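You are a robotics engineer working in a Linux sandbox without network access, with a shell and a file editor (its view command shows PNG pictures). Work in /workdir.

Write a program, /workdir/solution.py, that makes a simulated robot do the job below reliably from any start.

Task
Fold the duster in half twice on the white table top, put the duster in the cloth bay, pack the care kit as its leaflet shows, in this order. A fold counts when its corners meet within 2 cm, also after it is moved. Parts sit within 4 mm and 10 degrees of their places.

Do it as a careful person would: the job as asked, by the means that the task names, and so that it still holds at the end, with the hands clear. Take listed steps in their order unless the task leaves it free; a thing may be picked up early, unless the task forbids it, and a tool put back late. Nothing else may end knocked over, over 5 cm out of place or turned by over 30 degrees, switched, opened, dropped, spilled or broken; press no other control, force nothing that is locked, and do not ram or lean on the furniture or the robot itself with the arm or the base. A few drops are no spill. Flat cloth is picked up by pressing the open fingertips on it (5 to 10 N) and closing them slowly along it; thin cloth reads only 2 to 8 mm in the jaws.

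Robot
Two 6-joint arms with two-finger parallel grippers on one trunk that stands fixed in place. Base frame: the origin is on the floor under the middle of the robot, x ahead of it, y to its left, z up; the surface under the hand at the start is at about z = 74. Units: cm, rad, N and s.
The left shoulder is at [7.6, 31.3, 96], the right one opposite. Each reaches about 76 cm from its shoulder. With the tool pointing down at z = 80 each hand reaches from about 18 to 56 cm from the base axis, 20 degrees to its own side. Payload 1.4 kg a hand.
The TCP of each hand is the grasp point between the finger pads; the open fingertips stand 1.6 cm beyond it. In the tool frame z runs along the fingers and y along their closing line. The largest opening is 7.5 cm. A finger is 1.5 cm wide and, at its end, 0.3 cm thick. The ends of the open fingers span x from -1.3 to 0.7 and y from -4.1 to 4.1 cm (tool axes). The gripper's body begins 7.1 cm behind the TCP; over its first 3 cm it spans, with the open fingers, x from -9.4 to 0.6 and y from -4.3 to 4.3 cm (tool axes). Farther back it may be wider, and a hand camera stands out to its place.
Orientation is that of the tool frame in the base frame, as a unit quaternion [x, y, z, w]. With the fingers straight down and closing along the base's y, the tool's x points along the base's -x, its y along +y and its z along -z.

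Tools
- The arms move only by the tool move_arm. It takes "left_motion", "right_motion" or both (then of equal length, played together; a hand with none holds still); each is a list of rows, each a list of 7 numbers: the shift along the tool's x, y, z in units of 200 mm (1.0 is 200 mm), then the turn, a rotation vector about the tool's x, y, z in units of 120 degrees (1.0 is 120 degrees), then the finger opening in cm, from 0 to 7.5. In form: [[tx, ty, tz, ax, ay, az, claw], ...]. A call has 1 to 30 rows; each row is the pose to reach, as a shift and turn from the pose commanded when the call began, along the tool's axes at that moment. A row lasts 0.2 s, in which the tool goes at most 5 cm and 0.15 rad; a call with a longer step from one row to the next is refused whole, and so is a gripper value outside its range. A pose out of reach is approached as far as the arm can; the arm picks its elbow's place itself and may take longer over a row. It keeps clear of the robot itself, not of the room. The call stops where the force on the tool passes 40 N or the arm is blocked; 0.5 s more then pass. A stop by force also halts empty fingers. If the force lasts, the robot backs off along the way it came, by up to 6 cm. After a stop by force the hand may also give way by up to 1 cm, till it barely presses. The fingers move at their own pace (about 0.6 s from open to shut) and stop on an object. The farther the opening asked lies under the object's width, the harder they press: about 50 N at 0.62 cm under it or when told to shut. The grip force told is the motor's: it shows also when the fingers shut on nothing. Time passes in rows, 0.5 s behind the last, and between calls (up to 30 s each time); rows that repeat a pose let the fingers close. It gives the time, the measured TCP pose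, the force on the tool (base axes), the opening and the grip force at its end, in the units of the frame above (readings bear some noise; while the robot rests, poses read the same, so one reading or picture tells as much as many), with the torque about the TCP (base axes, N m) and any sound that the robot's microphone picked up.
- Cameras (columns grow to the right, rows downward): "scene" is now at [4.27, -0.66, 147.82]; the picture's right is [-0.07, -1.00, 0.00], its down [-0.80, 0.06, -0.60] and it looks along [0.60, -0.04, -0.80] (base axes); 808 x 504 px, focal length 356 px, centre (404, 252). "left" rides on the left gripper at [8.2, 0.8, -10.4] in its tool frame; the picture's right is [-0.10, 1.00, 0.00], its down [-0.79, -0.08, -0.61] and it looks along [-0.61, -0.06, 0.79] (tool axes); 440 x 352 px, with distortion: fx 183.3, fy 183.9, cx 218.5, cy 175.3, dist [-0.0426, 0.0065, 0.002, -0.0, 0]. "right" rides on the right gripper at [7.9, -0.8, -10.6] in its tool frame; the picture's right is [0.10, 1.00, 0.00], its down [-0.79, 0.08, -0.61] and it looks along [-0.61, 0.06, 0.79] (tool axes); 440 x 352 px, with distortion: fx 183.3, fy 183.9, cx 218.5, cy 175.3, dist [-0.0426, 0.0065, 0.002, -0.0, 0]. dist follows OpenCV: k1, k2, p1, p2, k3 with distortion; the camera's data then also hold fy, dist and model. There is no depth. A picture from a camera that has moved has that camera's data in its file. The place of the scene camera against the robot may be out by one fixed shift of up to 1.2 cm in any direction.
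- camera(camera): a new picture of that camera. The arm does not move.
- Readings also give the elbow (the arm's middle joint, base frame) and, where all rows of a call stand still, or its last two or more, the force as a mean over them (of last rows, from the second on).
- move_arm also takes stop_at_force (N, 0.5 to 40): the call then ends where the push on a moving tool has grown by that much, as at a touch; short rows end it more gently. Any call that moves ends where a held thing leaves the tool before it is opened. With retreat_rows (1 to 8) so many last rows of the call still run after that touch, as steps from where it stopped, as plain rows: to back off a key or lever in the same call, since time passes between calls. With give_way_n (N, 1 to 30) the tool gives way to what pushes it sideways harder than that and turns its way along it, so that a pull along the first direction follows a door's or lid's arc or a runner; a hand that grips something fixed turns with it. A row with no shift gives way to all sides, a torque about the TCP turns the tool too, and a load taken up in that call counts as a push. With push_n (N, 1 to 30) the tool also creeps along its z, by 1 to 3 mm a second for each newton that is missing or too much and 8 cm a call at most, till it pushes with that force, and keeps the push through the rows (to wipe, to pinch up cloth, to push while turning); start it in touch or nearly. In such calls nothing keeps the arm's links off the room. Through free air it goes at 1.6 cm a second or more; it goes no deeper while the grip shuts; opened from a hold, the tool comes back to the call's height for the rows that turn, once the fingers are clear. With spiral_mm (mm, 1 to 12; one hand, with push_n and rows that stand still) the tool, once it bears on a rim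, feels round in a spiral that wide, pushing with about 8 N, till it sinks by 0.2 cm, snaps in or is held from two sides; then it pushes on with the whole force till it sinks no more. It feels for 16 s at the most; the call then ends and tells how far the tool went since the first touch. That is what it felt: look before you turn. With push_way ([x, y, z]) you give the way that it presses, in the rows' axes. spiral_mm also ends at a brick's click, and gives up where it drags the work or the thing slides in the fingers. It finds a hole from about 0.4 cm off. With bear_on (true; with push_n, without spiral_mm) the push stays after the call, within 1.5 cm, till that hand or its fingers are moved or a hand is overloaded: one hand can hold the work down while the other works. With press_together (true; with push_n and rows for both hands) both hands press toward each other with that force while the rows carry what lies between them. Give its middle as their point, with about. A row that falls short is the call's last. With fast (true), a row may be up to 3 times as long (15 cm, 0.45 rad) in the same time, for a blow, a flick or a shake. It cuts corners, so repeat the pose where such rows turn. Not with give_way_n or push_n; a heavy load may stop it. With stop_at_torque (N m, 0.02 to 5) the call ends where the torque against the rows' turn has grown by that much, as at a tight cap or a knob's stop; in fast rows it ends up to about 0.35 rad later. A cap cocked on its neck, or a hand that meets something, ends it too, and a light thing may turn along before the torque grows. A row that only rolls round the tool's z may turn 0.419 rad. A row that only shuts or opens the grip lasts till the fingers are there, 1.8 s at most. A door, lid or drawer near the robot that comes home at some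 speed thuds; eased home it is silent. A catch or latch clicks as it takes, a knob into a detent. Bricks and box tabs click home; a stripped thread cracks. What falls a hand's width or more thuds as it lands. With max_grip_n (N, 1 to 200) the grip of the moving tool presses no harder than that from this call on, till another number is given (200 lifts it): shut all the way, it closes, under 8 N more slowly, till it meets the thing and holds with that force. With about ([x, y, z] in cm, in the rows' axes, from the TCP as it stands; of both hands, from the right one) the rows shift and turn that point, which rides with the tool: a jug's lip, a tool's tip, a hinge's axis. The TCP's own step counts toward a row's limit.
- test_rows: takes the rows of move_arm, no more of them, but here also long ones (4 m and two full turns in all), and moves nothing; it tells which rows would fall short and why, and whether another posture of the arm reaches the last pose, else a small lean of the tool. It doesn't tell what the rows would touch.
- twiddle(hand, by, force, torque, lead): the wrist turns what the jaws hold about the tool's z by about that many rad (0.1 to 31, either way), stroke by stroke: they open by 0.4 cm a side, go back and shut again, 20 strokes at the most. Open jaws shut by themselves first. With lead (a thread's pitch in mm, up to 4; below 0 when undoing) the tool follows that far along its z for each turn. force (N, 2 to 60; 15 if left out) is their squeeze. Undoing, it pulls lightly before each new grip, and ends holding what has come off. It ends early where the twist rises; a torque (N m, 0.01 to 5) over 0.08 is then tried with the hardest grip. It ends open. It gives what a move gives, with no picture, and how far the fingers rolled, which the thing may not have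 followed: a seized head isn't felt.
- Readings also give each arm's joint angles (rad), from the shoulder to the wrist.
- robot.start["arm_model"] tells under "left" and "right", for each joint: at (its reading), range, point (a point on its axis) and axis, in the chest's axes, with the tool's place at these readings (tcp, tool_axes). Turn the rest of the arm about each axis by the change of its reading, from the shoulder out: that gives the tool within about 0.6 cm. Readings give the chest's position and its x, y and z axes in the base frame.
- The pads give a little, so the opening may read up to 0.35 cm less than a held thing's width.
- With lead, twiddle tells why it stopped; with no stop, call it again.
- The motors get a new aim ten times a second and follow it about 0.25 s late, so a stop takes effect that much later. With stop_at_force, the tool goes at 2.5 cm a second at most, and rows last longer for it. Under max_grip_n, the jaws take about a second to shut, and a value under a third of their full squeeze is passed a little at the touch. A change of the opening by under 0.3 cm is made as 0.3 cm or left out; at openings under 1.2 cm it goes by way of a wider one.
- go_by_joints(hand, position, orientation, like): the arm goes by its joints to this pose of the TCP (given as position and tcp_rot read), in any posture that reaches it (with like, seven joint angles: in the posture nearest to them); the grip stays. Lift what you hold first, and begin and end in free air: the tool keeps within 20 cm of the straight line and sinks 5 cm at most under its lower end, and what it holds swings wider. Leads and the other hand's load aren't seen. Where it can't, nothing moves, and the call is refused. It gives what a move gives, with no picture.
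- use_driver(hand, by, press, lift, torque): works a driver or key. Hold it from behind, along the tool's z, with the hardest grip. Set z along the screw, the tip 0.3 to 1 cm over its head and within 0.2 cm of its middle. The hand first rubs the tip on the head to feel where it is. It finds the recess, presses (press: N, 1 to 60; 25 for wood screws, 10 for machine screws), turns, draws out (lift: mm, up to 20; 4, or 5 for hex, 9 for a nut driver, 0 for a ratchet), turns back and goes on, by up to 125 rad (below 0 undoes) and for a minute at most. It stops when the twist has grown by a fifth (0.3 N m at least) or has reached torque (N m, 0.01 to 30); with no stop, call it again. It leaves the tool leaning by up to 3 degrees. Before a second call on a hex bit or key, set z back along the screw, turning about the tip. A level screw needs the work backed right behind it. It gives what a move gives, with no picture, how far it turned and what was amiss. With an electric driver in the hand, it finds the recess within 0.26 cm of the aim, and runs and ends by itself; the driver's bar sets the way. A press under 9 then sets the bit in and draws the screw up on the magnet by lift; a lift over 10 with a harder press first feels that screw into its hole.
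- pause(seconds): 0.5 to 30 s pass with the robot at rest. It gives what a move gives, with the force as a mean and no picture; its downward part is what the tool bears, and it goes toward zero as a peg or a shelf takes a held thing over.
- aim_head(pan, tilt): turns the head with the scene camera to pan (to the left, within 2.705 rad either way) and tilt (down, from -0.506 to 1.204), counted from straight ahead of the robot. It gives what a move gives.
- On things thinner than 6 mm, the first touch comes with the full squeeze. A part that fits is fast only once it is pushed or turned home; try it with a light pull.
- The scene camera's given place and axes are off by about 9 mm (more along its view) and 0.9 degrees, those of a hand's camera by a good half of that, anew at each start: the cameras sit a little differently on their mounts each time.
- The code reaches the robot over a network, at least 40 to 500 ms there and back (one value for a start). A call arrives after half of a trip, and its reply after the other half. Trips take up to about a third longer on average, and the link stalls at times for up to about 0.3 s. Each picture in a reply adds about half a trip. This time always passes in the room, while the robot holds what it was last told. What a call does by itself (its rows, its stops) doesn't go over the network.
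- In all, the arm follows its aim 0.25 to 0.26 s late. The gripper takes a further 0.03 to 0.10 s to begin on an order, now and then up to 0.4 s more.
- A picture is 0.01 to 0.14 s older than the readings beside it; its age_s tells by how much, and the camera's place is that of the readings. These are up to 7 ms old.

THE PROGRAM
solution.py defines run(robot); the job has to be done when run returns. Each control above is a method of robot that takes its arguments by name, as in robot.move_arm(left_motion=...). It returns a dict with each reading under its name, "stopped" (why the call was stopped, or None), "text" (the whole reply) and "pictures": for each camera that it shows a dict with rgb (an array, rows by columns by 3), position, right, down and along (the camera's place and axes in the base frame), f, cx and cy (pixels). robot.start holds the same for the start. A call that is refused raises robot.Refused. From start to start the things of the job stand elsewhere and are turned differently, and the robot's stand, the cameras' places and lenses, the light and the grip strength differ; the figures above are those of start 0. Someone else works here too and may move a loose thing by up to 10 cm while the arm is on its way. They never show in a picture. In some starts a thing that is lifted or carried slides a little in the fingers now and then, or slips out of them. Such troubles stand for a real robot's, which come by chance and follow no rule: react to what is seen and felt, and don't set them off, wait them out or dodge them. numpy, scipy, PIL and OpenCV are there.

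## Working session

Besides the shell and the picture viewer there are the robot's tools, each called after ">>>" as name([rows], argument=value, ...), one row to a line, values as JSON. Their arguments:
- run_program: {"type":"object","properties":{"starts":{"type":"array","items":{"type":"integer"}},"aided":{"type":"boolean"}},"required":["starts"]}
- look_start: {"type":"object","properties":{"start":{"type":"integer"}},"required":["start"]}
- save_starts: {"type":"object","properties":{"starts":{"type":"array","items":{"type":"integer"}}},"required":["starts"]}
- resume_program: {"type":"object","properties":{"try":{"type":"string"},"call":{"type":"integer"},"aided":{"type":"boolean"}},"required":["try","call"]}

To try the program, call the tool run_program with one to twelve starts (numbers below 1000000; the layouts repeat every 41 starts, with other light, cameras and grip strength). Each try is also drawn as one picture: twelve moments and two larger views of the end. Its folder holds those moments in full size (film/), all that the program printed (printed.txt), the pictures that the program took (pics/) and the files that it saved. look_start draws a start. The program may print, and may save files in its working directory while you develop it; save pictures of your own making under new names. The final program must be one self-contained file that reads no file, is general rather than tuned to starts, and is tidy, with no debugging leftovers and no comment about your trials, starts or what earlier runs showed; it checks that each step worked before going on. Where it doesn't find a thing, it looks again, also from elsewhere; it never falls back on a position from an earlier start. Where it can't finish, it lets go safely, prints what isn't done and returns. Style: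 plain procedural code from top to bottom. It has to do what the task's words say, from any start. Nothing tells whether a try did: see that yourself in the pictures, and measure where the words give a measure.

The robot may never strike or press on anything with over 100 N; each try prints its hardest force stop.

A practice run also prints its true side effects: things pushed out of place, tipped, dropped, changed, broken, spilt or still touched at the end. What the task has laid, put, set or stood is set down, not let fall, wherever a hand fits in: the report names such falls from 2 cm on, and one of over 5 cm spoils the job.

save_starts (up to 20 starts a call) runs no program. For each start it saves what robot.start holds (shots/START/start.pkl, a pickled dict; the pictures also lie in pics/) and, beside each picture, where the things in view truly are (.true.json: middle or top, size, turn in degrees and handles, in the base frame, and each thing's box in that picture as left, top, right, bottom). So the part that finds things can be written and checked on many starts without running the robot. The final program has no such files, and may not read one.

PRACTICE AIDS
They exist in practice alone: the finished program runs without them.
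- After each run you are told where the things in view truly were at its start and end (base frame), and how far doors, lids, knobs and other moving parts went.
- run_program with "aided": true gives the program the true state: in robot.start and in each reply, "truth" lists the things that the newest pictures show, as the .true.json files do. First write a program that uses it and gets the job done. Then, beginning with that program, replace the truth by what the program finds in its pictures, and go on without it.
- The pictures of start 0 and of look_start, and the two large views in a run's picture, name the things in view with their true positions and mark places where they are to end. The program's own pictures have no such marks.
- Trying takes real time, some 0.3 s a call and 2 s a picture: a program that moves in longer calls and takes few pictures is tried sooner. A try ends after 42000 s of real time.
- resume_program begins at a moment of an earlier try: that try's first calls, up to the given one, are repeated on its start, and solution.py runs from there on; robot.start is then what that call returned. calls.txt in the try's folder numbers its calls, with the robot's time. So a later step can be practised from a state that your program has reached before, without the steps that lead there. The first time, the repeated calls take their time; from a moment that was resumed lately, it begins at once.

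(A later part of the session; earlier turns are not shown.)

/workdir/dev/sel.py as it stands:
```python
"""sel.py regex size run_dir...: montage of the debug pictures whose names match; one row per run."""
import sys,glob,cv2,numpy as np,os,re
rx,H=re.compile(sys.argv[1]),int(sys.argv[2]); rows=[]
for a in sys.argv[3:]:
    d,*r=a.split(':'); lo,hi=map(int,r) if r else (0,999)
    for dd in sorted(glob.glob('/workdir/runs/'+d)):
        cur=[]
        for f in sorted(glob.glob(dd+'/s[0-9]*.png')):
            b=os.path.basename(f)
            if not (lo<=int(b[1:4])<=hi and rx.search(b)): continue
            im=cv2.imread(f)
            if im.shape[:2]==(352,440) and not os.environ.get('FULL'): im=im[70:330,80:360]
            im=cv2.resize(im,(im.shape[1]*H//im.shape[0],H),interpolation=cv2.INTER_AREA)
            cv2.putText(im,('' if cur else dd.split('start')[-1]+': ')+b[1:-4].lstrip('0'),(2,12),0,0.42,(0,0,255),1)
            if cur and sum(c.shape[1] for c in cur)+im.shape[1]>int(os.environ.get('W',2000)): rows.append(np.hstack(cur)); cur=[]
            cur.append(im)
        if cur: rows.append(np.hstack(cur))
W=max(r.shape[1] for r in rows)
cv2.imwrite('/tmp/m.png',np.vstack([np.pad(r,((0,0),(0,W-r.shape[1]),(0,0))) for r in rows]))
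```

View /workdir/runs/199_start21/film.png

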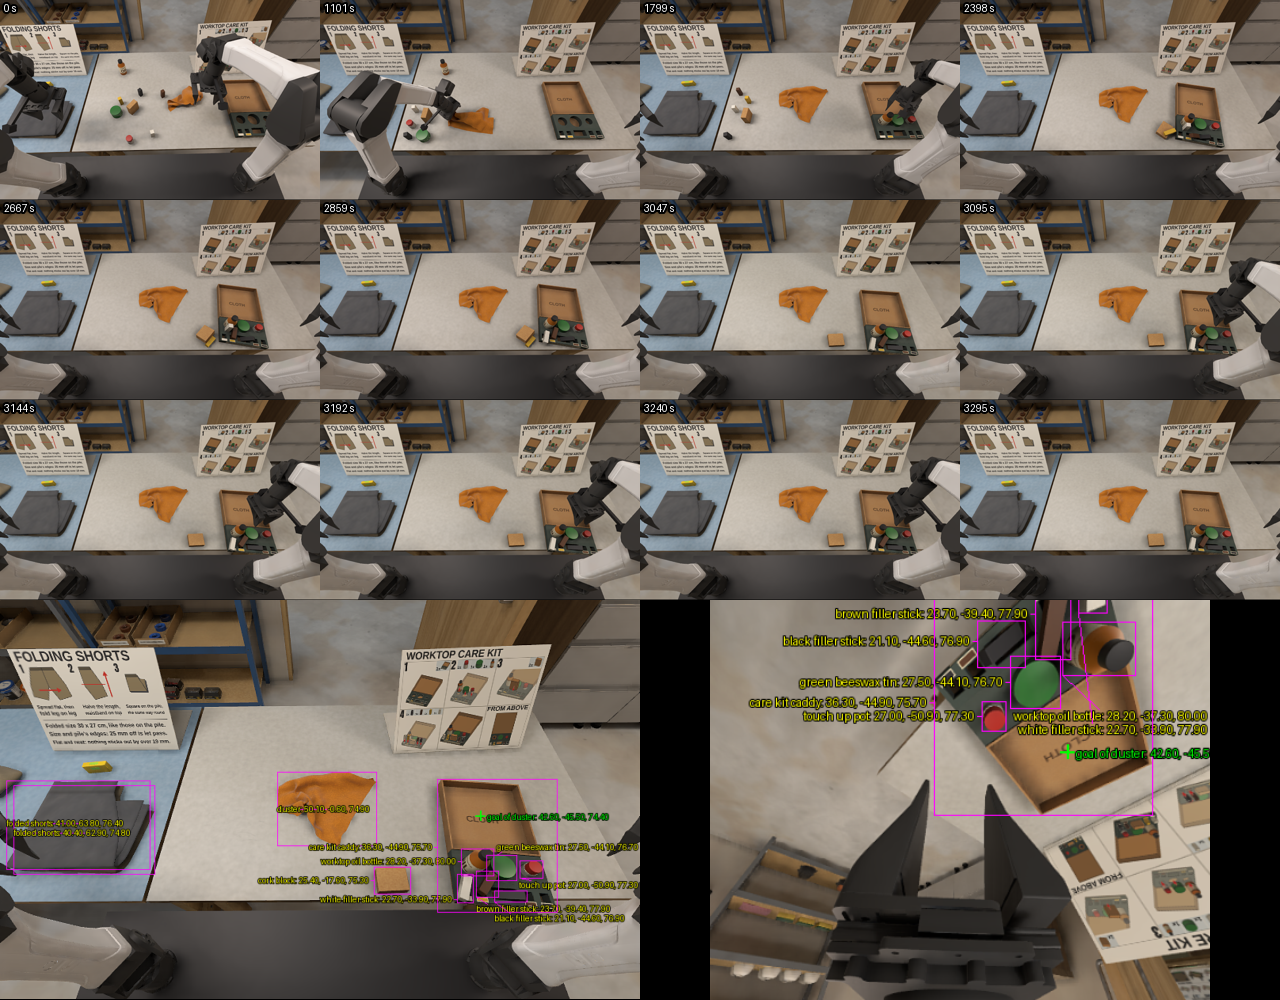

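```bash
cd /workdir/dev; sed -n '500,562p;619,636p' ../runs/199_start21/log.txt | cut -c1-260; sed -n '/^def obstacles/,/^def in_hand/p' d_parts.py
```

```text
1906.4 caddy_from 0.89 [-0.002, 0.002, 0.004, -0.021]
1906.4 servo cork [-0.05  0.18 -0.06] [ 0.5  -0.71  0.04] caddy [ 0.39 -0.19 -0.02] err [ 0.14  0.02 -1.55] [43.2, -49.5, 75.7]
1908.5 caddy_from 0.91 [0.002, 0.001, 0.002, 0.077]
1908.5 servo cork [-0.21  0.16  0.14] [ 0.74 -0.03 -0.24] caddy [ 0.19 -0.19  0.08] err [-0.03  0.01 -1.43] [43.2, -49.5, 75.7]
1910.5 caddy_from 0.91 [0.004, 0.004, 0.004, -0.081]
1910.5 servo cork [-0.    0.15 -0.11] [0.71 0.54 0.01] caddy [ 0.28 -0.11 -0.08] err [ 0.03  0.04 -1.63] [43.2, -49.5, 75.7]
1915.6 entered [ 1 -1] 0.48 right p [ 28.53 -48.99  81.73] aim [ 28.21 -48.81  81.31] F [-1.4, 0.8, 1.0] T [0.02, -0.07, 0.03] gap 2.61 57.0 None
1917.3 home 1.43 right p [ 28.59 -49.02  81.63] aim [ 28.21 -48.81  79.81] F [-1.9, -1.0, 13.5] T [0.03, 0.22, 0.0] gap 2.61 57.0 None
1918.7 in hand 0.65 [-0.36 -0.    2.08] [0. 0. 0.] [0. 0. 0.]
1918.7 caddy_from 0.87 [-0.002, 0.006, 0.007, -0.015]
1918.7 servo cork [ 0.75  0.15 -0.08] [-3.81  6.31  0.43] caddy [ 0.34 -0.05 -0.01] err [-0.04  0.09 -1.58] [43.2, -49.5, 75.7]
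1921.6 caddy_from 0.85 [-0.002, 0.002, 0.008, -0.027]
1921.6 servo cork [-0.07  0.12 -0.5 ] [ 0.95  0.09 -0.18] caddy [ 0.32 -0.   -0.03] err [-0.21 -0.05 -1.5 ] [43.2, -49.5, 75.7]
1923.5 caddy_from 0.85 [0.001, 0.003, 0.006, -0.063]
1923.5 servo cork [-0.01  0.06 -0.42] [ 0.72  0.08 -0.3 ] caddy [ 0.31 -0.14 -0.06] err [-0.16 -0.03 -1.53] [43.2, -49.5, 75.7]
1925.6 caddy_from 0.85 [-0.002, 0.002, 0.003, -0.037]
1925.6 servo cork [-0.03  0.11 -0.39] [ 0.37  0.13 -0.16] caddy [ 0.3  -0.17 -0.04] err [-0.18 -0.15 -1.48] [43.2, -49.5, 75.7]
1931.9 entered [-1  1] 1.79 right p [ 28.63 -47.92  83.06] aim [ 28.73 -48.8   80.72] F [-1.5, 3.0, 15.1] T [-0.48, 0.17, -0.03] gap 2.62 56.7 None
1933.2 in hand 0.38 [-0.36 -0.    2.08] [-0.21 -0.01 -0.15] [ 0.   -0.25 -0.04]
1933.2 caddy_from 0.88 [0.001, 0.003, 0.003, 0.001]
1933.2 servo cork [ 0.2  -0.88 -0.42] [ 1.92  5.11 -0.2 ] caddy [ 0.34 -0.24  0.  ] err [-0.02 -0.68 -1.43] [43.2, -49.5, 75.7]
1936.0 caddy_from 0.86 [-0.002, 0.005, 0.005, 0.001]
1936.0 servo cork [-0.28  0.71 -0.38] [1.37 1.28 0.2 ] caddy [ 0.25 -0.07  0.  ] err [-0.18 -0.7  -1.51] [43.2, -49.5, 75.7]
1938.1 caddy_from 0.87 [-0.001, 0.006, 0.008, -0.013]
1938.1 servo cork [-0.25  0.57 -0.2 ] [0.77 0.71 0.35] caddy [ 0.26  0.07 -0.01] err [-0.13 -0.61 -1.54] [43.2, -49.5, 75.7]
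1940.2 caddy_from 0.87 [0.0, 0.005, 0.009, -0.061]
1940.2 servo cork [-0.26  0.41 -0.19] [0.62 0.61 0.12] caddy [ 0.26  0.11 -0.06] err [-0.14 -0.56 -1.52] [43.2, -49.5, 75.7]
1946.7 entered [1 1] 2.08 right p [ 28.57 -48.76  83.22] aim [ 28.17 -48.58  80.86] F [-1.0, 1.6, 14.9] T [-0.45, 0.23, -0.05] gap 2.61 57.3 None
1948.1 in hand 0.43 [-0.57 -0.01  1.92] [0. 0. 0.] [0. 0. 0.]
1948.1 caddy_from 0.89 [0.001, 0.005, 0.006, -0.119]
1948.1 servo cork [-0.39  0.19 -0.67] [-3.09 -6.02 -0.2 ] caddy [ 0.31 -0.16 -0.12] err [-0.05 -0.82 -1.47] [43.2, -49.5, 75.7]
1950.9 caddy_from 0.90 [0.0, 0.001, 0.004, -0.105]
1950.9 servo cork [ 0.22  0.13 -0.05] [ 0.14 -1.17  0.15] caddy [ 0.4  -0.24 -0.11] err [ 0.14 -0.9  -1.42] [43.2, -49.5, 75.7]
1953.0 caddy_from 0.91 [0.001, 0.002, 0.005, -0.066]
1953.0 servo cork [0.31 0.04 0.1 ] [ 0.14 -0.37  0.19] caddy [ 0.46 -0.19 -0.07] err [ 0.1  -0.89 -1.38] [43.2, -49.5, 75.7]
1955.0 caddy_from 0.90 [0.0, 0.003, 0.008, -0.049]
1955.0 servo cork [0.33 0.04 0.1 ] [ 0.08 -0.27  0.01] caddy [ 0.52 -0.1  -0.05] err [ 0.1  -0.84 -1.4 ] [43.2, -49.5, 75.7]
1961.1 entered [-1 -1] 1.99 right p [ 28.78 -48.33  83.1 ] aim [ 29.29 -48.62  81.24] F [-3.3, 3.3, 13.4] T [-0.43, -0.02, -0.05] gap 2.61 57.1 None
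1970.8 in hand 0.32 [-0.36 -0.    2.08] [0. 0. 0.] [0. 0. 0.]
1973.4    PLAY stopped in row 4 (right hand): the force on the tool passed its limit at 42 N (the readings are from after the stop); the commanded pose is now the measured one []
1973.4 stood right p [ 28.34 -28.65  84.59] aim [ 28.34 -28.65  84.59] F [0.2, -0.2, 0.7] T [-0.01, 0.01, 0.01] gap 2.61 57.1 stopped in row 4 (right hand): the force on the tool passed its limit at 42 N (the readings are from after the stop); the commanded po
1973.4 Not done: packing the part 'cork' (there is no way to set the part 'cork' down).
1976.3    PLAY stopped in row 2 (right hand): the force on the tool changed by as much as was asked; the commanded pose now lies on the row's line, as far along as the tool got []
1984.2 shift left black pitch 0 cost 0.07 [27.65 36.22 77.  ] [30.54 -7.29 77.  ]
1989.8 look black 0.77 [-0.16  0.01 -0.  ] [27.3, 36.0, 77.0]
1994.8 look black 0.73 [ 0.01  0.01 -0.  ] [27.3, 36.0, 77.0]
1997.8 gripped left p [27.01 36.12 79.48] aim [27.03 36.17 79.38] F [-0.6, 0.0, -0.3] T [-0.01, 0.01, 0.0] gap 1.82 57.4 None
1997.8 in hand 0.68 [-0.53 -0.    2.48] [0. 0. 0.] [0. 0. 0.]
2004.7 in hand 0.72 [-0.53 -0.    2.48] [0. 0. 0.] [0. 0. 0.]
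2007.4 stood left p [30.34 -6.69 79.45] aim [30.25 -6.85 79.18] F [-1.8, 2.8, 0.7] T [-0.03, -0.03, -0.04] gap 1.86 19.2 None
2017.8 insert black pitch 0 cost 0.26 [30.64 -7.13 77.  ] -90.0 0.0
2027.1 look black 0.74 [ 0.08 -0.08 -0.  ] [30.4, -7.6, 77.0]
2031.5 look black 0.79 [ 0.05  0.02 -0.  ] [30.4, -7.6, 77.0]
2034.3 gripped right p [30.45 -7.48 79.49] aim [30.42 -7.68 79.48] F [-0.7, -0.2, -0.7] T [0.0, -0.03, 0.01] gap 1.82 56.6 None
2034.3 in hand 0.78 [-0.44  0.    2.49] [0. 0. 0.] [0. 0. 0.]
2042.5 leans [(-1.0, 0, array([1, 1])), (-1.0, 1, array([-1, -1])), (-1.0, 2, array([ 1, -1])), (-1.0, 3, array([-1,  1]))]
2042.5 in hand 0.70 [-0.44  0.    2.49] [-0.    0.02  0.25] [-0.    0.19  0.08]
2042.5 caddy_from 0.09 [0.001, 0.001, 0.006, -0.3]
2052.4 in hand 0.43 [-0.44  0.    2.49] [0.03 0.01 0.29] [-0.    0.85  0.05]
2054.9 stood right p [ 28.23 -31.37  82.39] aim [ 28.58 -31.28  79.48] F [-4.0, 0.4, 29.7] T [-0.28, -1.0, -0.04] gap 1.86 18.7 None
2054.9 Not done: packing the part 'black' (there is no way to set the part 'black' down).
2058.0    PLAY stopped in row 3 (right hand): the force on the tool changed by as much as was asked; the commanded pose now lies on the row's line, as far along as the tool got []
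2065.4 shift left brown pitch 10 cost 0.25 [54.58 36.24 77.  ] [30.54 -7.29 77.  ]
2314.8    PLAY stopped in row 2 (right hand): the force on the tool passed its limit at 45 N (the readings are from after the stop); the commanded pose is now the measured one []
2323.3 search cork 1 0.43 [ 30.  -21.8  77.7] 0.47 [ 31.  -22.5  75.3] [31.0, -22.8, 75.3]
2332.8 search cork 3 0.27 [ 32.9 -23.8  77.8] 0.45 [ 31.1 -22.6  75.3] [31.0, -22.8, 75.3]
2332.8 shift right cork pitch 58 cost 1.84 [ 31.09 -22.62  75.35] [ 30.54 -16.29  77.75]
2344.8 look cork 0.61 [ 0.04  0.06 -0.  ] [31.0, -22.8, 75.3]
2348.5    PLAY stopped in row 2 (right hand): the force on the tool passed its limit at 40 N (the readings are from after the stop); the commanded pose is now the measured one []
2353.5 search cork 1 0.43 [ 29.5 -21.5  77.7] 0.48 [ 30.6 -22.3  75.3] [30.5, -22.6, 75.3]
2362.1 search cork 3 0.26 [ 30.8 -20.7  77.7] 0.47 [ 30.6 -22.5  75.3] [30.5, -22.6, 75.3]
2368.7 shift right cork pitch 58 cost 1.84 [ 30.56 -22.46  75.35] [ 30.54 -16.29  77.75]
2377.6    PLAY stopped in row 14 (right hand): the force on the tool passed its limit at 40 N (the readings are from after the stop); the commanded pose is now the measured one []
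2381.2 search cork 1 0.43 [ 29.5 -21.6  77.7] 0.49 [ 30.6 -22.3  75.3] [30.5, -22.6, 75.3]
2391.0 search cork 3 0.26 [ 31.  -20.8  77.7] 0.50 [ 30.6 -22.4  75.3] [30.5, -22.6, 75.3]
2397.9 shift right cork pitch 58 cost 1.83 [ 30.59 -22.44  75.35] [ 30.54 -16.29  77.75]
2407.1    PLAY stopped in row 14 (right hand): the force on the tool passed its limit at 40 N (the readings are from after the stop); the commanded pose is now the measured one []
2410.7 search cork 1 0.43 [ 29.6 -21.6  77.7] 0.50 [ 30.6 -22.3  75.3] [30.5, -22.6, 75.3]
2420.4 search cork 3 0.27 [ 32.1 -21.8  77.8] 0.50 [ 30.6 -22.4  75.3] [30.5, -22.6, 75.3]
2427.2 shift right cork pitch 58 cost 1.84 [ 30.56 -22.45  75.35] [ 30.54 -16.29  77.75]
2435.8 look cork 0.63 [ 0.06  0.04 -0.  ] [30.5, -22.6, 75.3]
def obstacles(without=()):
    """Everything that a hand has to keep off, by name."""
    x, y = S["table"]
    things = {name: (pose, PARTS[name]["size"] / 2, PARTS[name]["round"]) for name, pose in S["parts"].items()}
    things["caddy"] = (raised(S["caddy"], 1.55), np.append(CADDY_HALF, 1.55), False)
    things["bay"] = (chain(S["caddy"], (np.array([BAY_X, 0, 2.0]), np.eye(3))), np.array([11.0, 11.0, 2.0]), False)
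    things["plate"] = block((-20, -PLATE[1], 78), PLATE - [0.5, 0, 0.5])
    things["leaflet"] = block((x + 8, y - 54, 70), (x + 34, y + 1, 101))
    things["next table"] = block((0, y + 61, 70), (x + 40, y + 120, 78))
    if S["duster"] is not None:
        things["duster"] = S["duster"]
    return {name: thing for name, thing in things.items() if name not in without}


def distances(points, thing):
    (p, R), half, is_round = thing
    q = (points - p) @ R
    over = np.abs(q) - half
    if is_round:
        over = np.stack([np.hypot(q[..., 0], q[..., 1]) - half[0], over[..., 2]], -1)
    return np.linalg.norm(np.maximum(over, 0), axis=-1) + np.minimum(over.max(-1), 0)


def clearance(points, things):
    return min(float(distances(points, thing).min()) for thing in things.values())


def hand_points(opening):
    """Points on the fingers, the gripper's body and its camera, in tool axes."""
    body = [[-4.4 + 5 * math.cos(a), 5 * math.sin(a), z] for a in np.arange(10) * math.pi / 5
            for z in (-7.1, -10.0, -14.0, -18.0)]
    rail = [[x, y, -7.1] for x in (0.6, -2.0, -4.5, -7.0) for y in np.linspace(-7, 7, 7)]
    camera = [[8.6 + x, y, -11.4 + z] for x in (-1.7, 1.7) for y in (-2.2, 0, 2.2) for z in (-1.7, 1.7)]
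    return np.vstack([finger_points(opening, 1), finger_points(opening, -1), body, rail, camera, [[4.0, 0, -11.0]]])


def placed(points, pose):
    return pose[0] + points @ pose[1].T


def table_spots(step, border):
    x, y = S["table"]
    return grid((max(x - 34 + border, 17), y - 59 + border), (x + 34 - border, y + 59 - border), step)


def is_upright(pose):
    return pose[1][2, 2] > 0.95


def search_part(name, views, near=None, stands=False):
    """Looks for the part in these pictures wherever nothing else is known to be. Gives its support and pose."""
    spots = table_spots(0.5, 1.5)
    if near is not None:
        spots = spots[np.linalg.norm(spots - near[:2], axis=1) < 6]
    places = np.column_stack([spots, np.full(len(spots), TABLE_Z + 1)])
    things = obstacles((name, "duster", "plate", "caddy", "bay"))
    free = np.min([distances(places, thing) - 2 * (key == "leaflet") for key, thing in things.items()], 0) > 0.3
    x, y, _ = ((places - S["caddy"][0]) @ S["caddy"][1]).T
    on_caddy = (np.abs(x) < CADDY_HALF[0]) & (np.abs(y) < CADDY_HALF[1])
    levels = [(TABLE_Z, ~on_caddy)]
    if not stands:
        levels += [(TABLE_Z + FOAM_Z, on_caddy & (x < BAY_X - BAY_HALF)), (TABLE_Z + 0.9, on_caddy & (x > BAY_X - BAY_HALF))]
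    found = [(0.0, None)]
    for level, there in levels:
        for fallen in (False,) if stands else (False, True):
            if (free & there).any():
                score, pose = find_part(name, views, spots[free & there], level, fallen)
                found.append((score - 0.04 * fallen - 0.1 * (level > TABLE_Z), pose))
    print("search", name, len(views), *["%.2f %s" % (a, b[0].round(1)) for a, b in found if b and a > 0.2], S["truth"].get(TN[name], {}).get("centre"))  # DEV
    return max(found, key=lambda pair: pair[0])


def overviews(spot, hand=None):
    """Two pictures of the spot by a hand's camera, from well above everything and from either side."""
    hand, views = hand or ("left" if spot[1] > -5 else "right"), []
    park(other_hand(hand))
    for side in (-0.4, 0.4):
        reach = np.clip(norm(spot[:2] - BASE[hand][:2]) - 4, 24, 42)
        p = at(BASE[hand][:2] + reach * heading(bearing(hand, spot) - side / 2), 93.0)
        p[0] = max(p[0], 27.0)
        here = S["aim"][hand]
        travel({hand: [with_room(hand, raised(here, max(0.0, 93 - here[0][2]))),
                       (p, tool(bearing(hand, spot) + side, 0.1 if reach > 30 else -0.1))]})
        views.append(look(hand))
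    return views


def locate(name):
    """Finds a part that is not where it was thought to be: from the head, then from close by with a hand's camera."""
    last = S["parts"].pop(name, None)
    park("left", "right")
    views = [look("scene")]
    middle = at(S["table"] + [-10, 25], TABLE_Z)
    spots = [None, S.pop("lost at", middle if last is None else last[0]), middle, middle - [0, 35, 0],
             middle + [-14, 12, 0], S["caddy"][0], middle + [22, 10, 0]]
    for spot in spots:
        if spot is not None:
            views += overviews(spot)
        score, pose = search_part(name, views)
        if score > 0.25:
            close = overviews(pose[0])
            score, pose = search_part(name, views[:1] + close, pose[0])
            if score > 0.42:
                S["parts"][name] = pose
                return
            views += close
    raise Failed(f"the part '{name}' is not to be found")


def check_parts():
    """Looks whether the loose parts still stand where they were, and finds those again that have been moved."""
    view = look("scene")
    for name, (p, R) in list(S["parts"].items()):
        places = np.column_stack([grid(p[:2] - 1.2, p[:2] + 1.2, 0.3), np.full(81, p[2])])
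        score = float(support(PARTS[name], [view], places, R).max())
        before, at_the_time = S["shown"].get(name, (0.0, p))
        S["shown"][name] = (score, p)
        if name not in S["packed"] and score < 0.4 * before and norm(p - at_the_time) < 0.5:
            print("moved?", name, score, before)  # DEV
            del S["shown"][name]
            locate(name)


# ---------------------------------------------------------------- planning a part's move

# The light wax sticks are carried with the fingers told to close by only this much more.
GENTLY = 0.25
GRIP_HEIGHT = {"pot": 5.2, "tin": 4.65, "bottle": 6.2, "cork": 6.0, **{stick: 5.7 for stick in STICKS}}


def grasp_of(name, pitch, crosswise):
    """The tool's pose in the part's frame, and how wide the part is between the fingers.
    At full stretch only the fingertips take it."""
    size, R = PARTS[name]["size"], tool(math.pi / 2 * crosswise, pitch)
    short = 0.22 * size[crosswise] * (pitch > 1.0)
    pad = at(-short * heading(math.pi / 2 * crosswise), GRIP_HEIGHT[name] - 1.0 - size[2] / 2)
    return (pad - R @ [-0.3, 0, 1.0], R), size[1 - crosswise]


def variants(name, pose):
    """The poses in which the part looks the same."""
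    count = 24 if PARTS[name]["round"] else 2 if name == "cork" else 4
    ends = [pose] if PARTS[name]["round"] or is_upright(pose) else [pose, (pose[0], pose[1] @ rot([math.pi, 0, 0]))]
    return [turned(end, 2 * math.pi * k / count) for end in ends for k in range(count)]


def tool_on(pose, grasp):
    """The tool's pose for this grasp of a part at pose, with the fingertips kept off the table."""
    held_at = chain(pose, grasp)
    return raised(held_at, max(0.0, TABLE_Z + 0.35 - placed(finger_points(2, 1), held_at)[:, 2].min()))


def behind_plate(held_at, point):
    """Whether the robot's plate hides the point from the camera of a hand at this pose."""
    eye = placed(np.array([8.0, 0, -10.5]), held_at)
    x, y, _ = eye + (point - eye) * (eye[2] - PLATE[2]) / (eye[2] - point[2])
    return eye[2] > PLATE[2] and x < PLATE[0] + 1.2 and abs(y) < PLATE[1]


def easiest(hand, options, grasp, opening, things, limit=math.inf):
    """Of (cost, part's pose) options the cheapest at which the hand can hold the part, clear of everything."""
    ranked = []
    for cost, pose in options:
        held_at = tool_on(pose, grasp)
        q = motor_joints(hand, *held_at)
        spare = min((q - LOW).min(), (HIGH - q).min())
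        if spare > 0.04 and abs(held_at[1][2, 1]) < 0.15:
            ranked.append((cost + 0.25 * abs(q[5]) + 0.3 * abs(q[4]) + 2 * max(0.0, 0.3 - spare), pose, held_at))
    best, points = None, hand_points(opening)
    for cost, pose, held_at in sorted(ranked, key=lambda entry: entry[0]):
        if cost >= limit:
            break
        cloud = placed(points, held_at)
        room = min(clearance(cloud, things), cloud[:, 2].min() - TABLE_Z + 0.5)
        cost += 0.8 * max(0.0, 1.5 - room)
        cost += 0.4 * behind_plate(held_at, pose[0] - 2 * UP)
        if room > 0.3 and cost < limit and has_room(hand, held_at):
            best, limit = (cost, pose), cost
    return best


def plan_move(hand, name, goals, pitches, without=()):
    """The best way for a hand to take the part and set it at one of the (cost, pose) goals, or None."""
    things, best = obstacles((name, "duster", *without)), None
    starts = [(0.0, pose) for pose in variants(name, S["parts"][name])]
    if PARTS[name]["round"] and is_upright(starts[0][1]):
        starts.append((0.0, (starts[0][1][0], rot([0, 0, bearing(hand, starts[0][1][0])]))))
    for pitch in sorted(np.radians(pitches), key=abs):
        for crosswise in (0, 1) if name == "cork" else (0,):
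            grasp, width = grasp_of(name, pitch, crosswise)
            limit = (best["cost"] if best else math.inf) - abs(pitch)
            start = easiest(hand, starts, grasp, min(width + 2.0, OPEN), things, limit)
            goal = start and easiest(hand, goals, grasp, width + 0.8, things, limit - start[0])
            if goal:
                best = {"hand": hand, "name": name, "cost": abs(pitch) + start[0] + goal[0], "grasp": grasp,
                        "width": width, "start": start[1], "goal": goal[1], "pitch": pitch}
    return best


def standing_places(name, hand, wanted, allowed):
    """(cost, pose) for standing the part on free table at one of the allowed spots, cheaper near wanted."""
    spots = table_spots(1.5, 5.5)
    spots = spots[allowed(spots) & (spots[:, 0] > 27) & (np.linalg.norm(spots - BASE[hand][:2], axis=1) < 56)]
    places = np.column_stack([spots, np.full(len(spots), TABLE_Z + 2)])
    room = np.min([distances(places, thing) for thing in obstacles((name,)).values()], 0) - PARTS[name]["size"][0] / 2
    costs = np.where(room > 2.0, 0.06 * np.linalg.norm(spots - wanted, axis=1) + 0.3 * np.maximum(0, 6 - room), np.inf)
    order = [i for i in np.argsort(costs) if np.isfinite(costs[i])]
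    z = TABLE_Z + PARTS[name]["size"][2] / 2
    return [(costs[i], (at(spots[i], z), rot([0, 0, bearing(hand, spots[i]) + turn])))
            for i in order[:16] + order[16::len(order) // 25 + 1] for turn in (0, 0.75, -0.75, math.pi / 2, -math.pi / 2)]


def lying_places(name, hand):
    """(cost, pose) for laying a fallen part down with its top towards the hand's column, ready to be stood up."""
    p, R = S["parts"][name]
    places = standing_places(name, hand, np.array([36.0, 6 * SIDE[hand]]), lambda spots: spots[:, 0] > 30)[:80:5]
    return [(cost, pose) for cost, (spot, _) in places for pose in variants(
        name, (at(spot, p[2]), rot([0, 0, bearing(hand, spot) + math.pi - angle_of(R[:, 2])]) @ R))]


# ---------------------------------------------------------------- moving a part

def way_over(hand, goal, load=None):
    """The hand's way to goal: empty over the top of everything, with a load (its points) as low as is safe."""
    points, things = hand_points(S["grip"][hand]), obstacles()
    points = points if load is None else np.vstack([points, load])
    ends = (S["aim"][hand], goal)
    for level in np.arange(TABLE_Z + (13 if load is None else 2.5), TABLE_Z + 15, 1.5):
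        way = [raised(pose, max(0.0, level - placed(points, pose)[:, 2].min())) for pose in ends]
        way[1:1] = [(at([30, pose[0][1]], pose[0][2]), pose[1]) for pose in way
                    if pose[0][0] < 29 and abs(pose[0][1]) < 48 and norm(goal[0][:2] - ends[0][0][:2]) > 6]
        frames = frames_along({hand: way}, 2.0)[len(frames_along({hand: way[:1]}, 2.0)):]
        if all(clearance(placed(points, frame[hand][:2]), things) > 1.4 for frame in frames):
            break
    return [raised(ends[0], 1.0), with_room(hand, way[0]), *way[1:-1], with_room(hand, way[-1]), goal]


def go_over(hand, goal, load=None):
    return travel({hand: way_over(hand, goal, load)})


def settle(hand, goal, step=2.0):
    """Moves to goal and takes up once what the soft joints leave between the command and the pose."""
    whole = straight(hand, *goal, step=step)
    behind = goal[0] - S["pose"][hand][0]
    if whole and 0.12 < norm(behind) < 1.0:
        whole = straight(hand, goal[0] + behind, goal[1])
    return whole


def closer_look(name, view, pose, radius):
    """The part's pose in a hand's picture if it still rests the same way near pose, or is hidden there; else None."""
    shape = PARTS[name]
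    if behind_plate(view["tool"], pose[0]):
        return pose
    turns = [0.0] if shape["round"] and is_upright(pose) else np.arange(-0.3, 0.31, 0.15)
    spots, turns = grid(pose[0][:2] - radius, pose[0][:2] + radius, 0.2), [rot([0, 0, turn]) @ pose[1] for turn in turns]
    score, found = best_pose(shape, [unhidden(view, name, pose[0])], spots, pose[0][2], turns, shaded=True)
    keep(view, name + "_look", shapes=[(shape, found)] if found else [])  # DEV
    print("look", name, "%.2f" % score, found and found[0] - pose[0], S["truth"].get(TN[name], {}).get("centre"))  # DEV
    return found if score > SEEN else pose if score > 0.15 and radius < 1 else None


def take(plan):
    """Grips the part as planned. Gives its pose in the tool's frame, or None if it was not there or not gripped."""
    hand, name, grasp, pose = plan["hand"], plan["name"], plan["grasp"], plan["start"]
    S["grip"][hand] = min(plan["width"] + 2.0, OPEN)
    top = placed(PARTS[name]["edges"][0], pose)[:, 2].max()
    above = top + 1.0 - placed(finger_points(2, 1), tool_on(pose, grasp))[:, 2].min()
    if not go_over(hand, raised(tool_on(pose, grasp), above)):
        return None
    for radius, height in ((1.6, above), (0.6, 0.0)):
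        seen = closer_look(name, look(hand), pose, radius)
        if seen is None:
            straight(hand, *raised(S["aim"][hand], above - height))
            return None
        pose = S["parts"][name] = seen
        goal = tool_on(pose, grasp)
        if height and norm(goal[0][:2] - S["pose"][hand][0][:2]) > 0.3:
            straight(hand, *raised(goal, height))
        if (height or norm(goal[0] - S["pose"][hand][0]) > 0.15) and not settle(hand, goal):
            straight(hand, *raised(S["aim"][hand], above))
            return None
    set_grip([hand], [plan["width"] + 0.8, plan["width"] + 0.3, 0.0, 0.0])
    st(hand, "gripped")  # DEV
    if not holds(plan):
        let_go_of(plan)
        return None
    if name in STICKS:
        S["grip"][hand] = gap(hand) - GENTLY
    view = look(hand)
    return in_hand(plan, view, centred(name, chain(inverse(view["tool"]), pose)))


def centred(name, held):
    """The part's pose in the tool's frame once the pads have centred and squared it."""
    p, R = held
    closing = R[1] * [1, 1, 0] if PARTS[name]["round"] else np.round(R[1])
    return p * [1, 0, 1], rot(np.cross(R @ unit(closing), [0, 1, 0])) @ R


def holds(plan):
    return abs(gap(plan["hand"]) - plan["width"]) < 0.7


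def let_go_of(plan, by=1.6):
    """Opens the fingers and lifts them clear of the part."""
    hand = plan["hand"]
    set_grip([hand], [min(plan["width"] + extra, OPEN) for extra in (0.3, by, by)])
    travel({hand: [raised(S["aim"][hand], 4.0 if plan["name"] != "bottle" else 8.0)]}, step=2.0)


def in_hand(plan, view, held):
```

```bash
cd /workdir/dev; sed -n '484,500p' ../runs/199_start21/log.txt | cut -c1-260; W=1900 python3 sel.py 'cork_servo' 330 199_start21:0:17; echo; grep -n -A22 "insert white" ../runs/199_start24/log.txt | cut -c1-220
```

```text
1879.5 servo cork [ 0.13  0.03 -0.44] [ 0.03 -0.83 -0.1 ] caddy [ 0.46 -0.02 -0.02] err [-0.16  0.03 -1.6 ] [43.2, -49.5, 75.7]
1885.6 entered [1 1] 2.82 right p [ 28.6  -49.08  84.08] aim [ 29.08 -48.98  80.3 ] F [-1.6, -1.9, 26.1] T [0.01, 0.54, 0.0] gap 2.62 57.0 None
1887.0 in hand 0.63 [-0.36 -0.    2.08] [0. 0. 0.] [0. 0. 0.]
1887.0 caddy_from 0.88 [-0.0, 0.002, 0.008, -0.077]
1887.0 servo cork [-0.16  0.09 -0.59] [-2.86 -6.73 -0.2 ] caddy [ 0.43 -0.04 -0.08] err [-0.06  0.09 -1.65] [43.2, -49.5, 75.7]
1890.0 caddy_from 0.88 [0.0, 0.003, 0.005, -0.096]
1890.0 servo cork [ 0.2  -0.28  0.  ] [ 0.11 -0.6   0.06] caddy [ 0.42 -0.18 -0.1 ] err [ 0.08 -0.11 -1.59] [43.2, -49.5, 75.7]
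1892.2 caddy_from 0.88 [-0.002, 0.001, 0.004, -0.035]
1892.2 servo cork [ 0.22 -0.17 -0.04] [-0.52 -0.31  0.15] caddy [ 0.43 -0.25 -0.04] err [ 0.11 -0.06 -1.52] [43.2, -49.5, 75.7]
1894.2 caddy_from 0.88 [-0.002, 0.003, 0.005, 0.049]
1894.2 servo cork [ 0.18 -0.16  0.09] [-0.6  -0.29 -0.07] caddy [ 0.4  -0.19  0.05] err [ 0.05 -0.03 -1.42] [43.2, -49.5, 75.7]
1900.5 entered [-1 -1] 0.37 right p [ 28.86 -49.16  81.75] aim [ 29.22 -49.44  81.43] F [-2.3, 0.5, 2.2] T [-0.07, -0.01, -0.02] gap 2.62 56.8 None
1902.3 home 1.36 right p [ 28.88 -49.19  81.69] aim [ 29.22 -49.44  79.93] F [-1.3, 1.6, 10.4] T [-0.23, -0.04, -0.05] gap 2.61 57.0 None
1903.7 in hand 0.64 [-0.36 -0.    2.08] [0. 0. 0.] [0. 0. 0.]
1903.7 caddy_from 0.89 [-0.002, 0.003, 0.006, -0.055]
1903.7 servo cork [-0.73  0.02 -0.59] [ 2.7  -5.84  0.25] caddy [ 0.33 -0.12 -0.06] err [-0.06 -0.02 -1.6 ] [43.2, -49.5, 75.7]
1906.4 caddy_from 0.89 [-0.002, 0.002, 0.004, -0.021]

628:1816.5 insert white pitch -8 cost 1.13 [27.77 -7.2  77.  ] 90.0 0.0
629-1823.9 look white 0.53 [-0.39 -0.24 -0.  ] [27.4, -7.4, 77.0]
630-1826.6 look white 0.55 [-0.03  0.07 -0.  ] [27.4, -7.4, 77.0]
631-1828.5 gripped right p [27.13 -7.56 79.66] aim [26.86 -7.37 79.42] F [0.9, 0.6, 1.5] T [0.02, 0.0, 0.0] gap 1.83 49.8 None
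632-1828.5 in hand 0.56 [-0.64  0.    2.58] [0. 0. 0.] [0. 0. 0.]
633-1835.5 leans [(-0.5167698949879878, 0, array([1, 1])), (-1.0, 1, array([ 1, -1])), (-0.6884968921978503, 2, array([-1,  1]))]
634-1835.5 in hand 0.56 [-0.64  0.    2.58] [0. 0. 0.] [0. 0. 0.]
635-1835.5 caddy_from 0.76 [0.001, -0.002, 0.001, -0.678]
636-1835.5 servo white [ 0.61  0.8  -1.58] [-8.56  8.28  0.84] caddy [-0.08  0.08 -0.68] err [ 0.    0.31 -1.2 ] [38.1, -44.5, 75.7]
637-1837.1 caddy_from 0.70 [0.001, -0.002, 0.002, -0.581]
638-1837.1 servo white [-0.18 -0.09 -0.06] [-0.2  -0.15 -0.34] caddy [-0.33 -0.02 -0.58] err [-0.29  0.13 -1.  ] [38.1, -44.5, 75.7]
639-1838.1 caddy_from 0.69 [0.001, -0.001, -0.001, -0.623]
640-1838.1 servo white [-0.17 -0.09 -0.08] [ 0.15 -0.04 -0.27] caddy [-0.36 -0.13 -0.62] err [-0.32  0.1  -1.03] [38.1, -44.5, 75.7]
641-1839.2 caddy_from 0.69 [0.0, -0.002, -0.002, -0.61]
642-1839.2 servo white [-0.17 -0.08 -0.09] [ 0.17  0.06 -0.16] caddy [-0.38 -0.13 -0.61] err [-0.33  0.09 -1.03] [38.1, -44.5, 75.7]
643-1844.0 entered [ 1 -1] 2.14 right p [ 22.95 -36.68  82.61] aim [ 22.87 -35.75  80.18] F [-4.2, 8.3, 33.3] T [0.41, 0.32, 0.02] gap 1.86 49.8 None
644-1845.0 in hand 0.32 [-0.64  0.    2.58] [0.14 0.   0.02] [ 0.  -0.1  0. ]
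645-1845.0 caddy_from 0.73 [0.001, -0.001, -0.003, -0.053]
646-1845.0 servo white [ 0.27 -0.2  -0.13] [ 9.02 -9.41  0.71] caddy [-0.05 -0.27 -0.05] err [-0.06  0.58 -0.41] [38.2, -44.5, 75.7]
647-1846.4 caddy_from 0.77 [0.002, -0.003, -0.004, -0.005]
648-1846.4 servo white [-0.17 -0.18 -0.07] [-0.44  0.12 -0.39] caddy [ 0.04 -0.24 -0.  ] err [-0.02  0.66 -0.21] [38.2, -44.5, 75.7]
649-1847.4 caddy_from 0.75 [0.002, -0.004, -0.006, 0.088]
650-1847.4 servo white [-0.02 -0.08  0.08] [-0.31  0.19 -0.05] caddy [ 0.01 -0.36  0.09] err [-0.09  0.54 -0.15] [38.2, -44.5, 75.7]Traceback (most recent call last):
  File "/workdir/dev/sel.py", line 18, in <module>
    W=max(r.shape[1] for r in rows)
ValueError: max() iterable argument is empty
```

View /tmp/m.png

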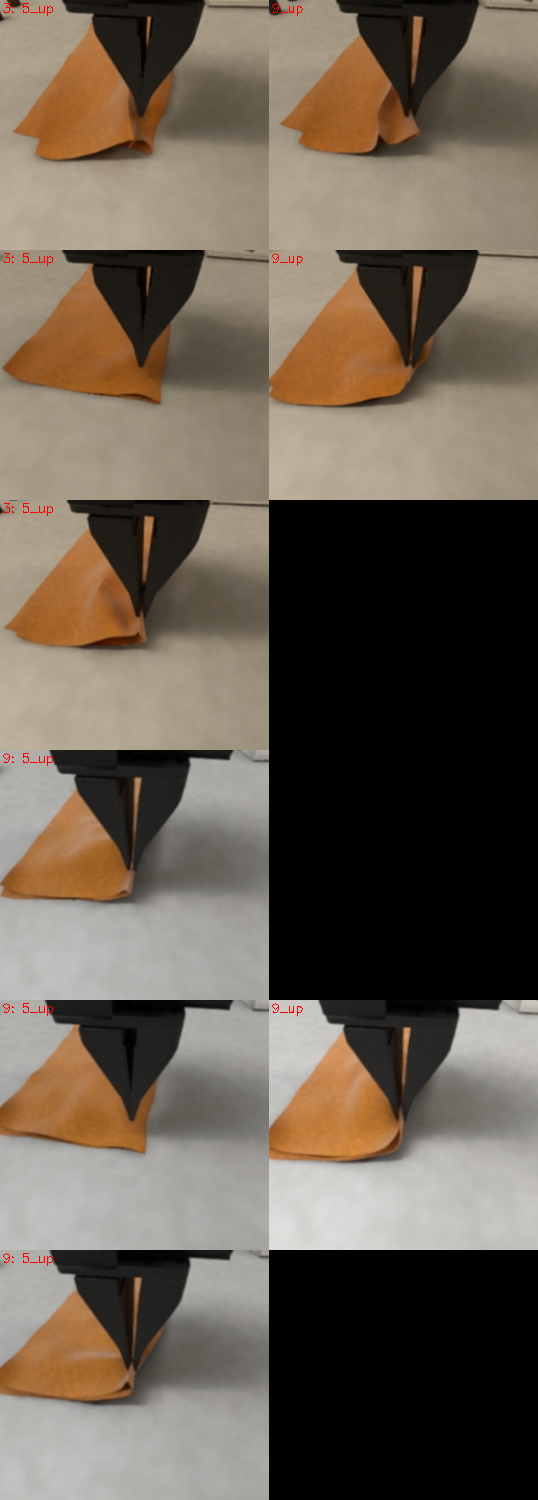

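```bash
cd /workdir/dev; sed -n '651,700p' ../runs/199_start24/log.txt | grep -v caddy_from | cut -c1-200; echo; grep -n -A16 "insert bottle" ../runs/199_start27/log.txt | cut -c1-220 | head -30; cat sel.py
```

```text
1851.4 entered [-1  1] 1.26 right p [ 23.5  -36.69  82.41] aim [ 23.57 -35.73  81.12] F [-1.6, 0.3, 16.3] T [0.44, 0.25, 0.02] gap 1.83 50.5 None
1852.4 in hand 0.37 [-0.5  0.   2.6] [0. 0. 0.] [0. 0. 0.]
1852.4 servo white [-0.71  1.32 -1.35] [-7.96 -8.9   0.8 ] caddy [-0.12 -0.02 -0.66] err [-0.11  1.43 -0.73] [38.2, -44.6, 75.7]
1854.0 servo white [-0.1  -0.32 -0.05] [-0.87  0.26  0.16] caddy [ 0.04  0.02 -0.53] err [ 0.    1.3  -0.81] [38.2, -44.6, 75.7]
1855.0 servo white [-0.14 -0.31  0.05] [-0.73  0.28  0.16] caddy [-0.   -0.11 -0.44] err [-0.06  1.29 -0.71] [38.2, -44.6, 75.7]
1856.1 servo white [-0.08 -0.25  0.5 ] [-0.01 -0.16 -0.5 ] caddy [-0.04 -0.36  0.06] err [-0.02  1.09 -0.24] [38.2, -44.6, 75.7]
1859.7    PLAY None ["right hand out of reach, approached as far as the arm can: row 10 (row 10: the arm would meet the robot's body; short by 0.4 cm and 0.0 rad)"]
1859.7 entered [1 1] 1.89 right p [ 22.31 -35.19  83.03] aim [ 22.31 -35.19  83.03] F [0.1, -1.3, 3.6] T [0.0, 0.04, 0.01] gap 1.8 49.6 None
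1860.7 in hand 0.31 [-0.5  0.   2.6] [0. 0. 0.] [0. 0. 0.]
1860.7 servo white [ 1.78  0.52 -0.63] [-10.19   7.1    0.46] caddy [-0.11 -0.08 -0.58] err [-0.1   1.34 -0.66] [38.2, -44.6, 75.7]
1862.1 servo white [-0.29 -0.12 -0.05] [-0.92 -0.1   0.15] caddy [-0.36 -0.08 -0.57] err [-0.3   1.37 -0.79] [38.2, -44.6, 75.7]
1863.2 servo white [-0.31 -0.17 -0.07] [-0.1   0.33 -0.09] caddy [-0.34 -0.05 -0.58] err [-0.32  1.29 -0.82] [38.2, -44.6, 75.7]
1864.2 servo white [-0.26 -0.15 -0.07] [-0.03  0.68 -0.3 ] caddy [-0.39 -0.07 -0.59] err [-0.3   1.29 -0.82] [38.2, -44.6, 75.7]
1869.0 entered [ 1 -1] 1.26 right p [ 23.5  -37.31  81.76] aim [ 23.22 -36.02  80.76] F [-0.3, -0.2, 14.0] T [0.4, 0.22, 0.02] gap 1.8 50.1 None
1869.8 in hand 0.26 [-0.5  0.   2.6] [0.13 0.   0.51] [-0.   -1.05  0.01]
1869.8 servo white [ 0.18 -0.83  1.13] [  5.93 -10.3   -0.23] caddy [-0.01 -0.17 -0.07] err [0.02 2.19 1.16] [38.2, -44.6, 75.7]
1871.5 servo white [-0.13 -0.01 -0.74] [-0.35  0.28 -0.76] caddy [ 0.   -0.15 -0.66] err [-0.3   2.06  0.7 ] [38.2, -44.6, 75.7]
1872.5 servo white [-0.08 -0.   -0.06] [-0.44  0.29  0.35] caddy [ 0.01 -0.09 -0.66] err [-0.23  2.09  0.69] [38.2, -44.6, 75.7]
1876.6 entered [-1  1] -0.38 right p [ 23.07 -35.14  80.53] aim [ 23.7  -35.65  81.23] F [-1.2, 0.0, -0.1] T [0.0, 0.0, -0.01] gap 1.8 49.9 None
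1878.0 home -0.34 right p [ 23.25 -35.05  79.52] aim [ 23.7  -35.65  79.73] F [-1.7, 2.0, 13.3] T [0.22, -0.02, 0.06] gap 1.8 49.4 None
1880.9 in pocket white 0.53 at 0.30 low 0.53
1880.9    on foam 0.58
1888.7 In the cloth bay: nothing. Packed: pot, tin, bottle, cork, black, brown, yellow, white

541:1476.0 insert bottle pitch 0 cost 0.22 [34.79  2.45 79.6 ] -45.0 0.0
542-1481.7 look bottle 0.75 [-0.19 -0.04 -0.  ] [33.9, 2.8, 79.6]
543-1484.7 look bottle 0.75 [ 0.21 -0.09 -0.  ] [33.9, 2.8, 79.6]
544-1488.1 gripped right p [34.54  2.13 80.07] aim [34.74  1.59 79.97] F [0.2, 0.5, 0.2] T [-0.04, 0.01, 0.0] gap 4.1 58.3 None
545-1488.1 in hand 0.77 [-0.3  -0.    0.46] [0. 0. 0.] [0. 0. 0.]
546-1490.5    PLAY stopped in row 7 (right hand): the held thing left the tool; the commanded pose is now the measured one []
547-1495.1 search bottle 1 [22.5, -52.9, 95.2]
548-1509.9 search bottle 3 [36.5, -11.1, 88.1]
549-1545.2 search bottle 5 [22.6, -52.8, 95.2]
550-1584.7 search bottle 7 [47.7, -20.6, 88.3]
551-1624.7 search bottle 9 [22.6, -52.8, 95.1]
552-1662.6 search bottle 11 [44.3, -40.8, 88.1]
553-1703.0 search bottle 13 [22.7, -52.9, 95.1]
554-1703.0 Not done: packing the part 'bottle' (the part 'bottle' is not to be found).
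555-1750.6 shift left cork pitch 0 cost 0.17 [45.33 34.26 77.75] [34.66 -6.15 77.75]
556-1753.8 look cork 0.73 [ 0.21  0.04 -0.  ] [44.5, 34.5, 77.7]
557-1755.8 look cork 0.66 [-0.04 -0.21 -0.  ] [44.5, 34.5, 77.7]
"""sel.py regex size run_dir...: montage of the debug pictures whose names match; one row per run."""
import sys,glob,cv2,numpy as np,os,re
rx,H=re.compile(sys.argv[1]),int(sys.argv[2]); rows=[]
for a in sys.argv[3:]:
    d,*r=a.split(':'); lo,hi=map(int,r) if r else (0,999)
    for dd in sorted(glob.glob('/workdir/runs/'+d)):
        cur=[]
        for f in sorted(glob.glob(dd+'/s[0-9]*.png')):
            b=os.path.basename(f)
            if not (lo<=int(b[1:4])<=hi and rx.search(b)): continue
            im=cv2.imread(f)
            if im.shape[:2]==(352,440) and not os.environ.get('FULL'): im=im[70:330,80:360]
            im=cv2.resize(im,(im.shape[1]*H//im.shape[0],H),interpolation=cv2.INTER_AREA)
            cv2.putText(im,('' if cur else dd.split('start')[-1]+': ')+b[1:-4].lstrip('0'),(2,12),0,0.42,(0,0,255),1)
            if cur and sum(c.shape[1] for c in cur)+im.shape[1]>int(os.environ.get('W',2000)): rows.append(np.hstack(cur)); cur=[]
            cur.append(im)
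        if cur: rows.append(np.hstack(cur))
W=max(r.shape[1] for r in rows)
cv2.imwrite('/tmp/m.png',np.vstack([np.pad(r,((0,0),(0,W-r.shape[1]),(0,0))) for r in rows]))
```

```bash
cd /workdir/dev; W=1900 python3 sel.py 'white_(servo|in)' 300 199_start24; cp /tmp/m.png /tmp/m1.png; grep -h "in pocket" -A1 ../runs/18[45]*/log.txt ../runs/199*/log.txt | grep -v "^--" | paste - - | awk '{n[$4]=n[$4]" "$5"/"$13} END{for(k in n) print k, n[k]}'; grep -h caddy_from ../runs/199*/log.txt | awk '$3>0.25{gsub(/\]/,"",$7); printf "%.1f\n",$7}' | sort -n | uniq -c | tr '\n' ' '; ls ../runs/199_start21 | grep cork_servo | head -3
```

```text
tin  0.75/bottle 0.70/bottle 0.73/bottle 0.71/bottle 0.71/bottle 0.70/bottle 0.73/bottle 0.75/bottle 0.72/bottle 0.74/bottle 0.73/0.38 0.72/0.29 0.68/0.35 0.75/0.37 0.75/0.39 0.70/0.40 0.74/0.39 0.71/0.41 0.72/0.34 0.70/0.35 0.70/0.31 0.68/0.33 0.77/0.37 0.73/0.35 0.76/0.44 0.73/0.41 0.73/0.36 0.75/0.33 0.74/0.41
brown  0.63/yellow 0.62/yellow 0.60/yellow 0.62/yellow 0.57/pitch 0.61/yellow 0.66/yellow 0.66/yellow 0.67/yellow 0.63/yellow 0.64/0.54 0.64/0.54 0.58/0.56 0.63/0.42 0.65/0.58 0.60/0.59 0.60/0.55 0.57/0.55 0.64/0.47 0.62/0.41 0.57/0.57 0.68/0.53 0.54/0.53 0.65/0.60 0.61/0.50 0.62/0.49 0.64/0.46 0.62/0.49 0.68/0.62 0.71/0.60 0.61/0.47
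white  0.53/cloth 0.51/pot 0.58/cloth 0.42/cloth 0.42/1 0.77/cloth 0.29/cloth 0.70/cloth 0.70/cloth 0.51/0.40 0.39/0.40 0.66/0.56 0.65/0.56 0.39/0.49 0.71/0.58 0.52/0.55 0.40/0.42 0.68/0.60 0.51/0.54 0.43/0.49 0.67/0.59 0.73/0.66 0.68/0.64 0.54/0.50 0.53/0.58 0.57/0.44 0.49/0.44 0.51/0.38 0.68/0.54 0.50/0.34 0.73/0.64 0.64/0.53 0.73/0.68
yellow  0.65/white 0.68/white 0.74/white 0.64/white 0.42/cloth 0.63/white 0.77/white 0.63/white 0.74/white 0.65/1 0.73/white 0.64/0.50 0.76/0.55 0.53/0.50 0.68/0.58 0.64/0.50 0.56/0.43 0.63/0.40 0.53/0.50 0.74/0.62 0.79/0.62 0.74/0.58 0.46/0.51 0.64/0.53 0.73/0.57 0.62/0.55 0.64/0.48 0.65/0.50 0.74/0.60 0.64/0.41 0.71/0.56 0.58/0.54 0.76/0.58
cork  0.74/black 0.75/black 0.72/black 0.76/black 0.69/black 0.52/1 0.75/black 0.76/black 0.73/black 0.78/black 0.62/black 0.76/0.72 0.54/0.48 0.71/0.51 0.74/0.56 0.75/0.64 0.54/0.46 0.74/0.59 0.75/0.63 0.72/0.53 0.78/0.64 0.72/0.60 0.74/0.59 0.72/0.60 0.75/0.66 0.62/0.40 0.76/0.62 0.74/0.55 0.77/0.57
pot  0.76/tin 0.78/1 0.78/tin 0.77/tin 0.78/tin 0.79/tin 0.77/tin 0.78/tin 0.78/tin 0.78/tin 0.78/0.43 0.76/0.40 0.72/0.39 0.78/0.41 0.75/0.40 0.72/0.38 0.77/0.36 0.78/0.44 0.79/0.41 0.74/0.42 0.75/0.39 0.79/0.43 0.77/0.44 0.79/0.37 0.74/0.41 0.79/0.42 0.76/0.45 0.78/0.43 0.77/0.43 0.78/0.43 0.79/0.44
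black  0.66/brown 0.70/brown 0.74/brown 0.63/brown 0.76/brown 0.62/brown 0.71/brown 0.60/brown 0.74/brown 0.60/brown 0.60/0.52 0.74/0.53 0.62/0.49 0.76/0.48 0.64/0.49 0.62/0.50 0.66/0.51 0.64/0.47 0.74/0.52 0.73/0.49 0.72/0.53 0.72/0.52 0.61/0.48 0.72/0.48 0.64/0.51 0.64/0.46 0.69/0.48 0.71/0.48 0.59/0.45 0.69/0.48 0.65/0.50 0.74/0.51
bottle  0.69/cork 0.64/cork 0.65/cork 0.64/cork 0.70/cork 0.64/cork 0.69/cork 0.64/cork 0.65/cork 0.67/0.38 0.65/0.37 0.64/0.38 0.72/0.42 0.71/0.43 0.67/0.37 0.70/0.40 0.67/0.40 0.67/0.35 0.64/0.35 0.71/0.40 0.68/0.37 0.70/0.39 0.65/0.40 0.71/0.39 0.66/0.42 0.67/0.42 0.68/0.40
      2 -0.9       1 -0.8      10 -0.7      12 -0.6      22 -0.5      28 -0.4      37 -0.3      59 -0.2     100 -0.1      39 -0.0      22 0.0      38 0.1       6 0.2       1 0.3 s138_cork_servo.png
s139_cork_servo.png
s140_cork_servo.png
```

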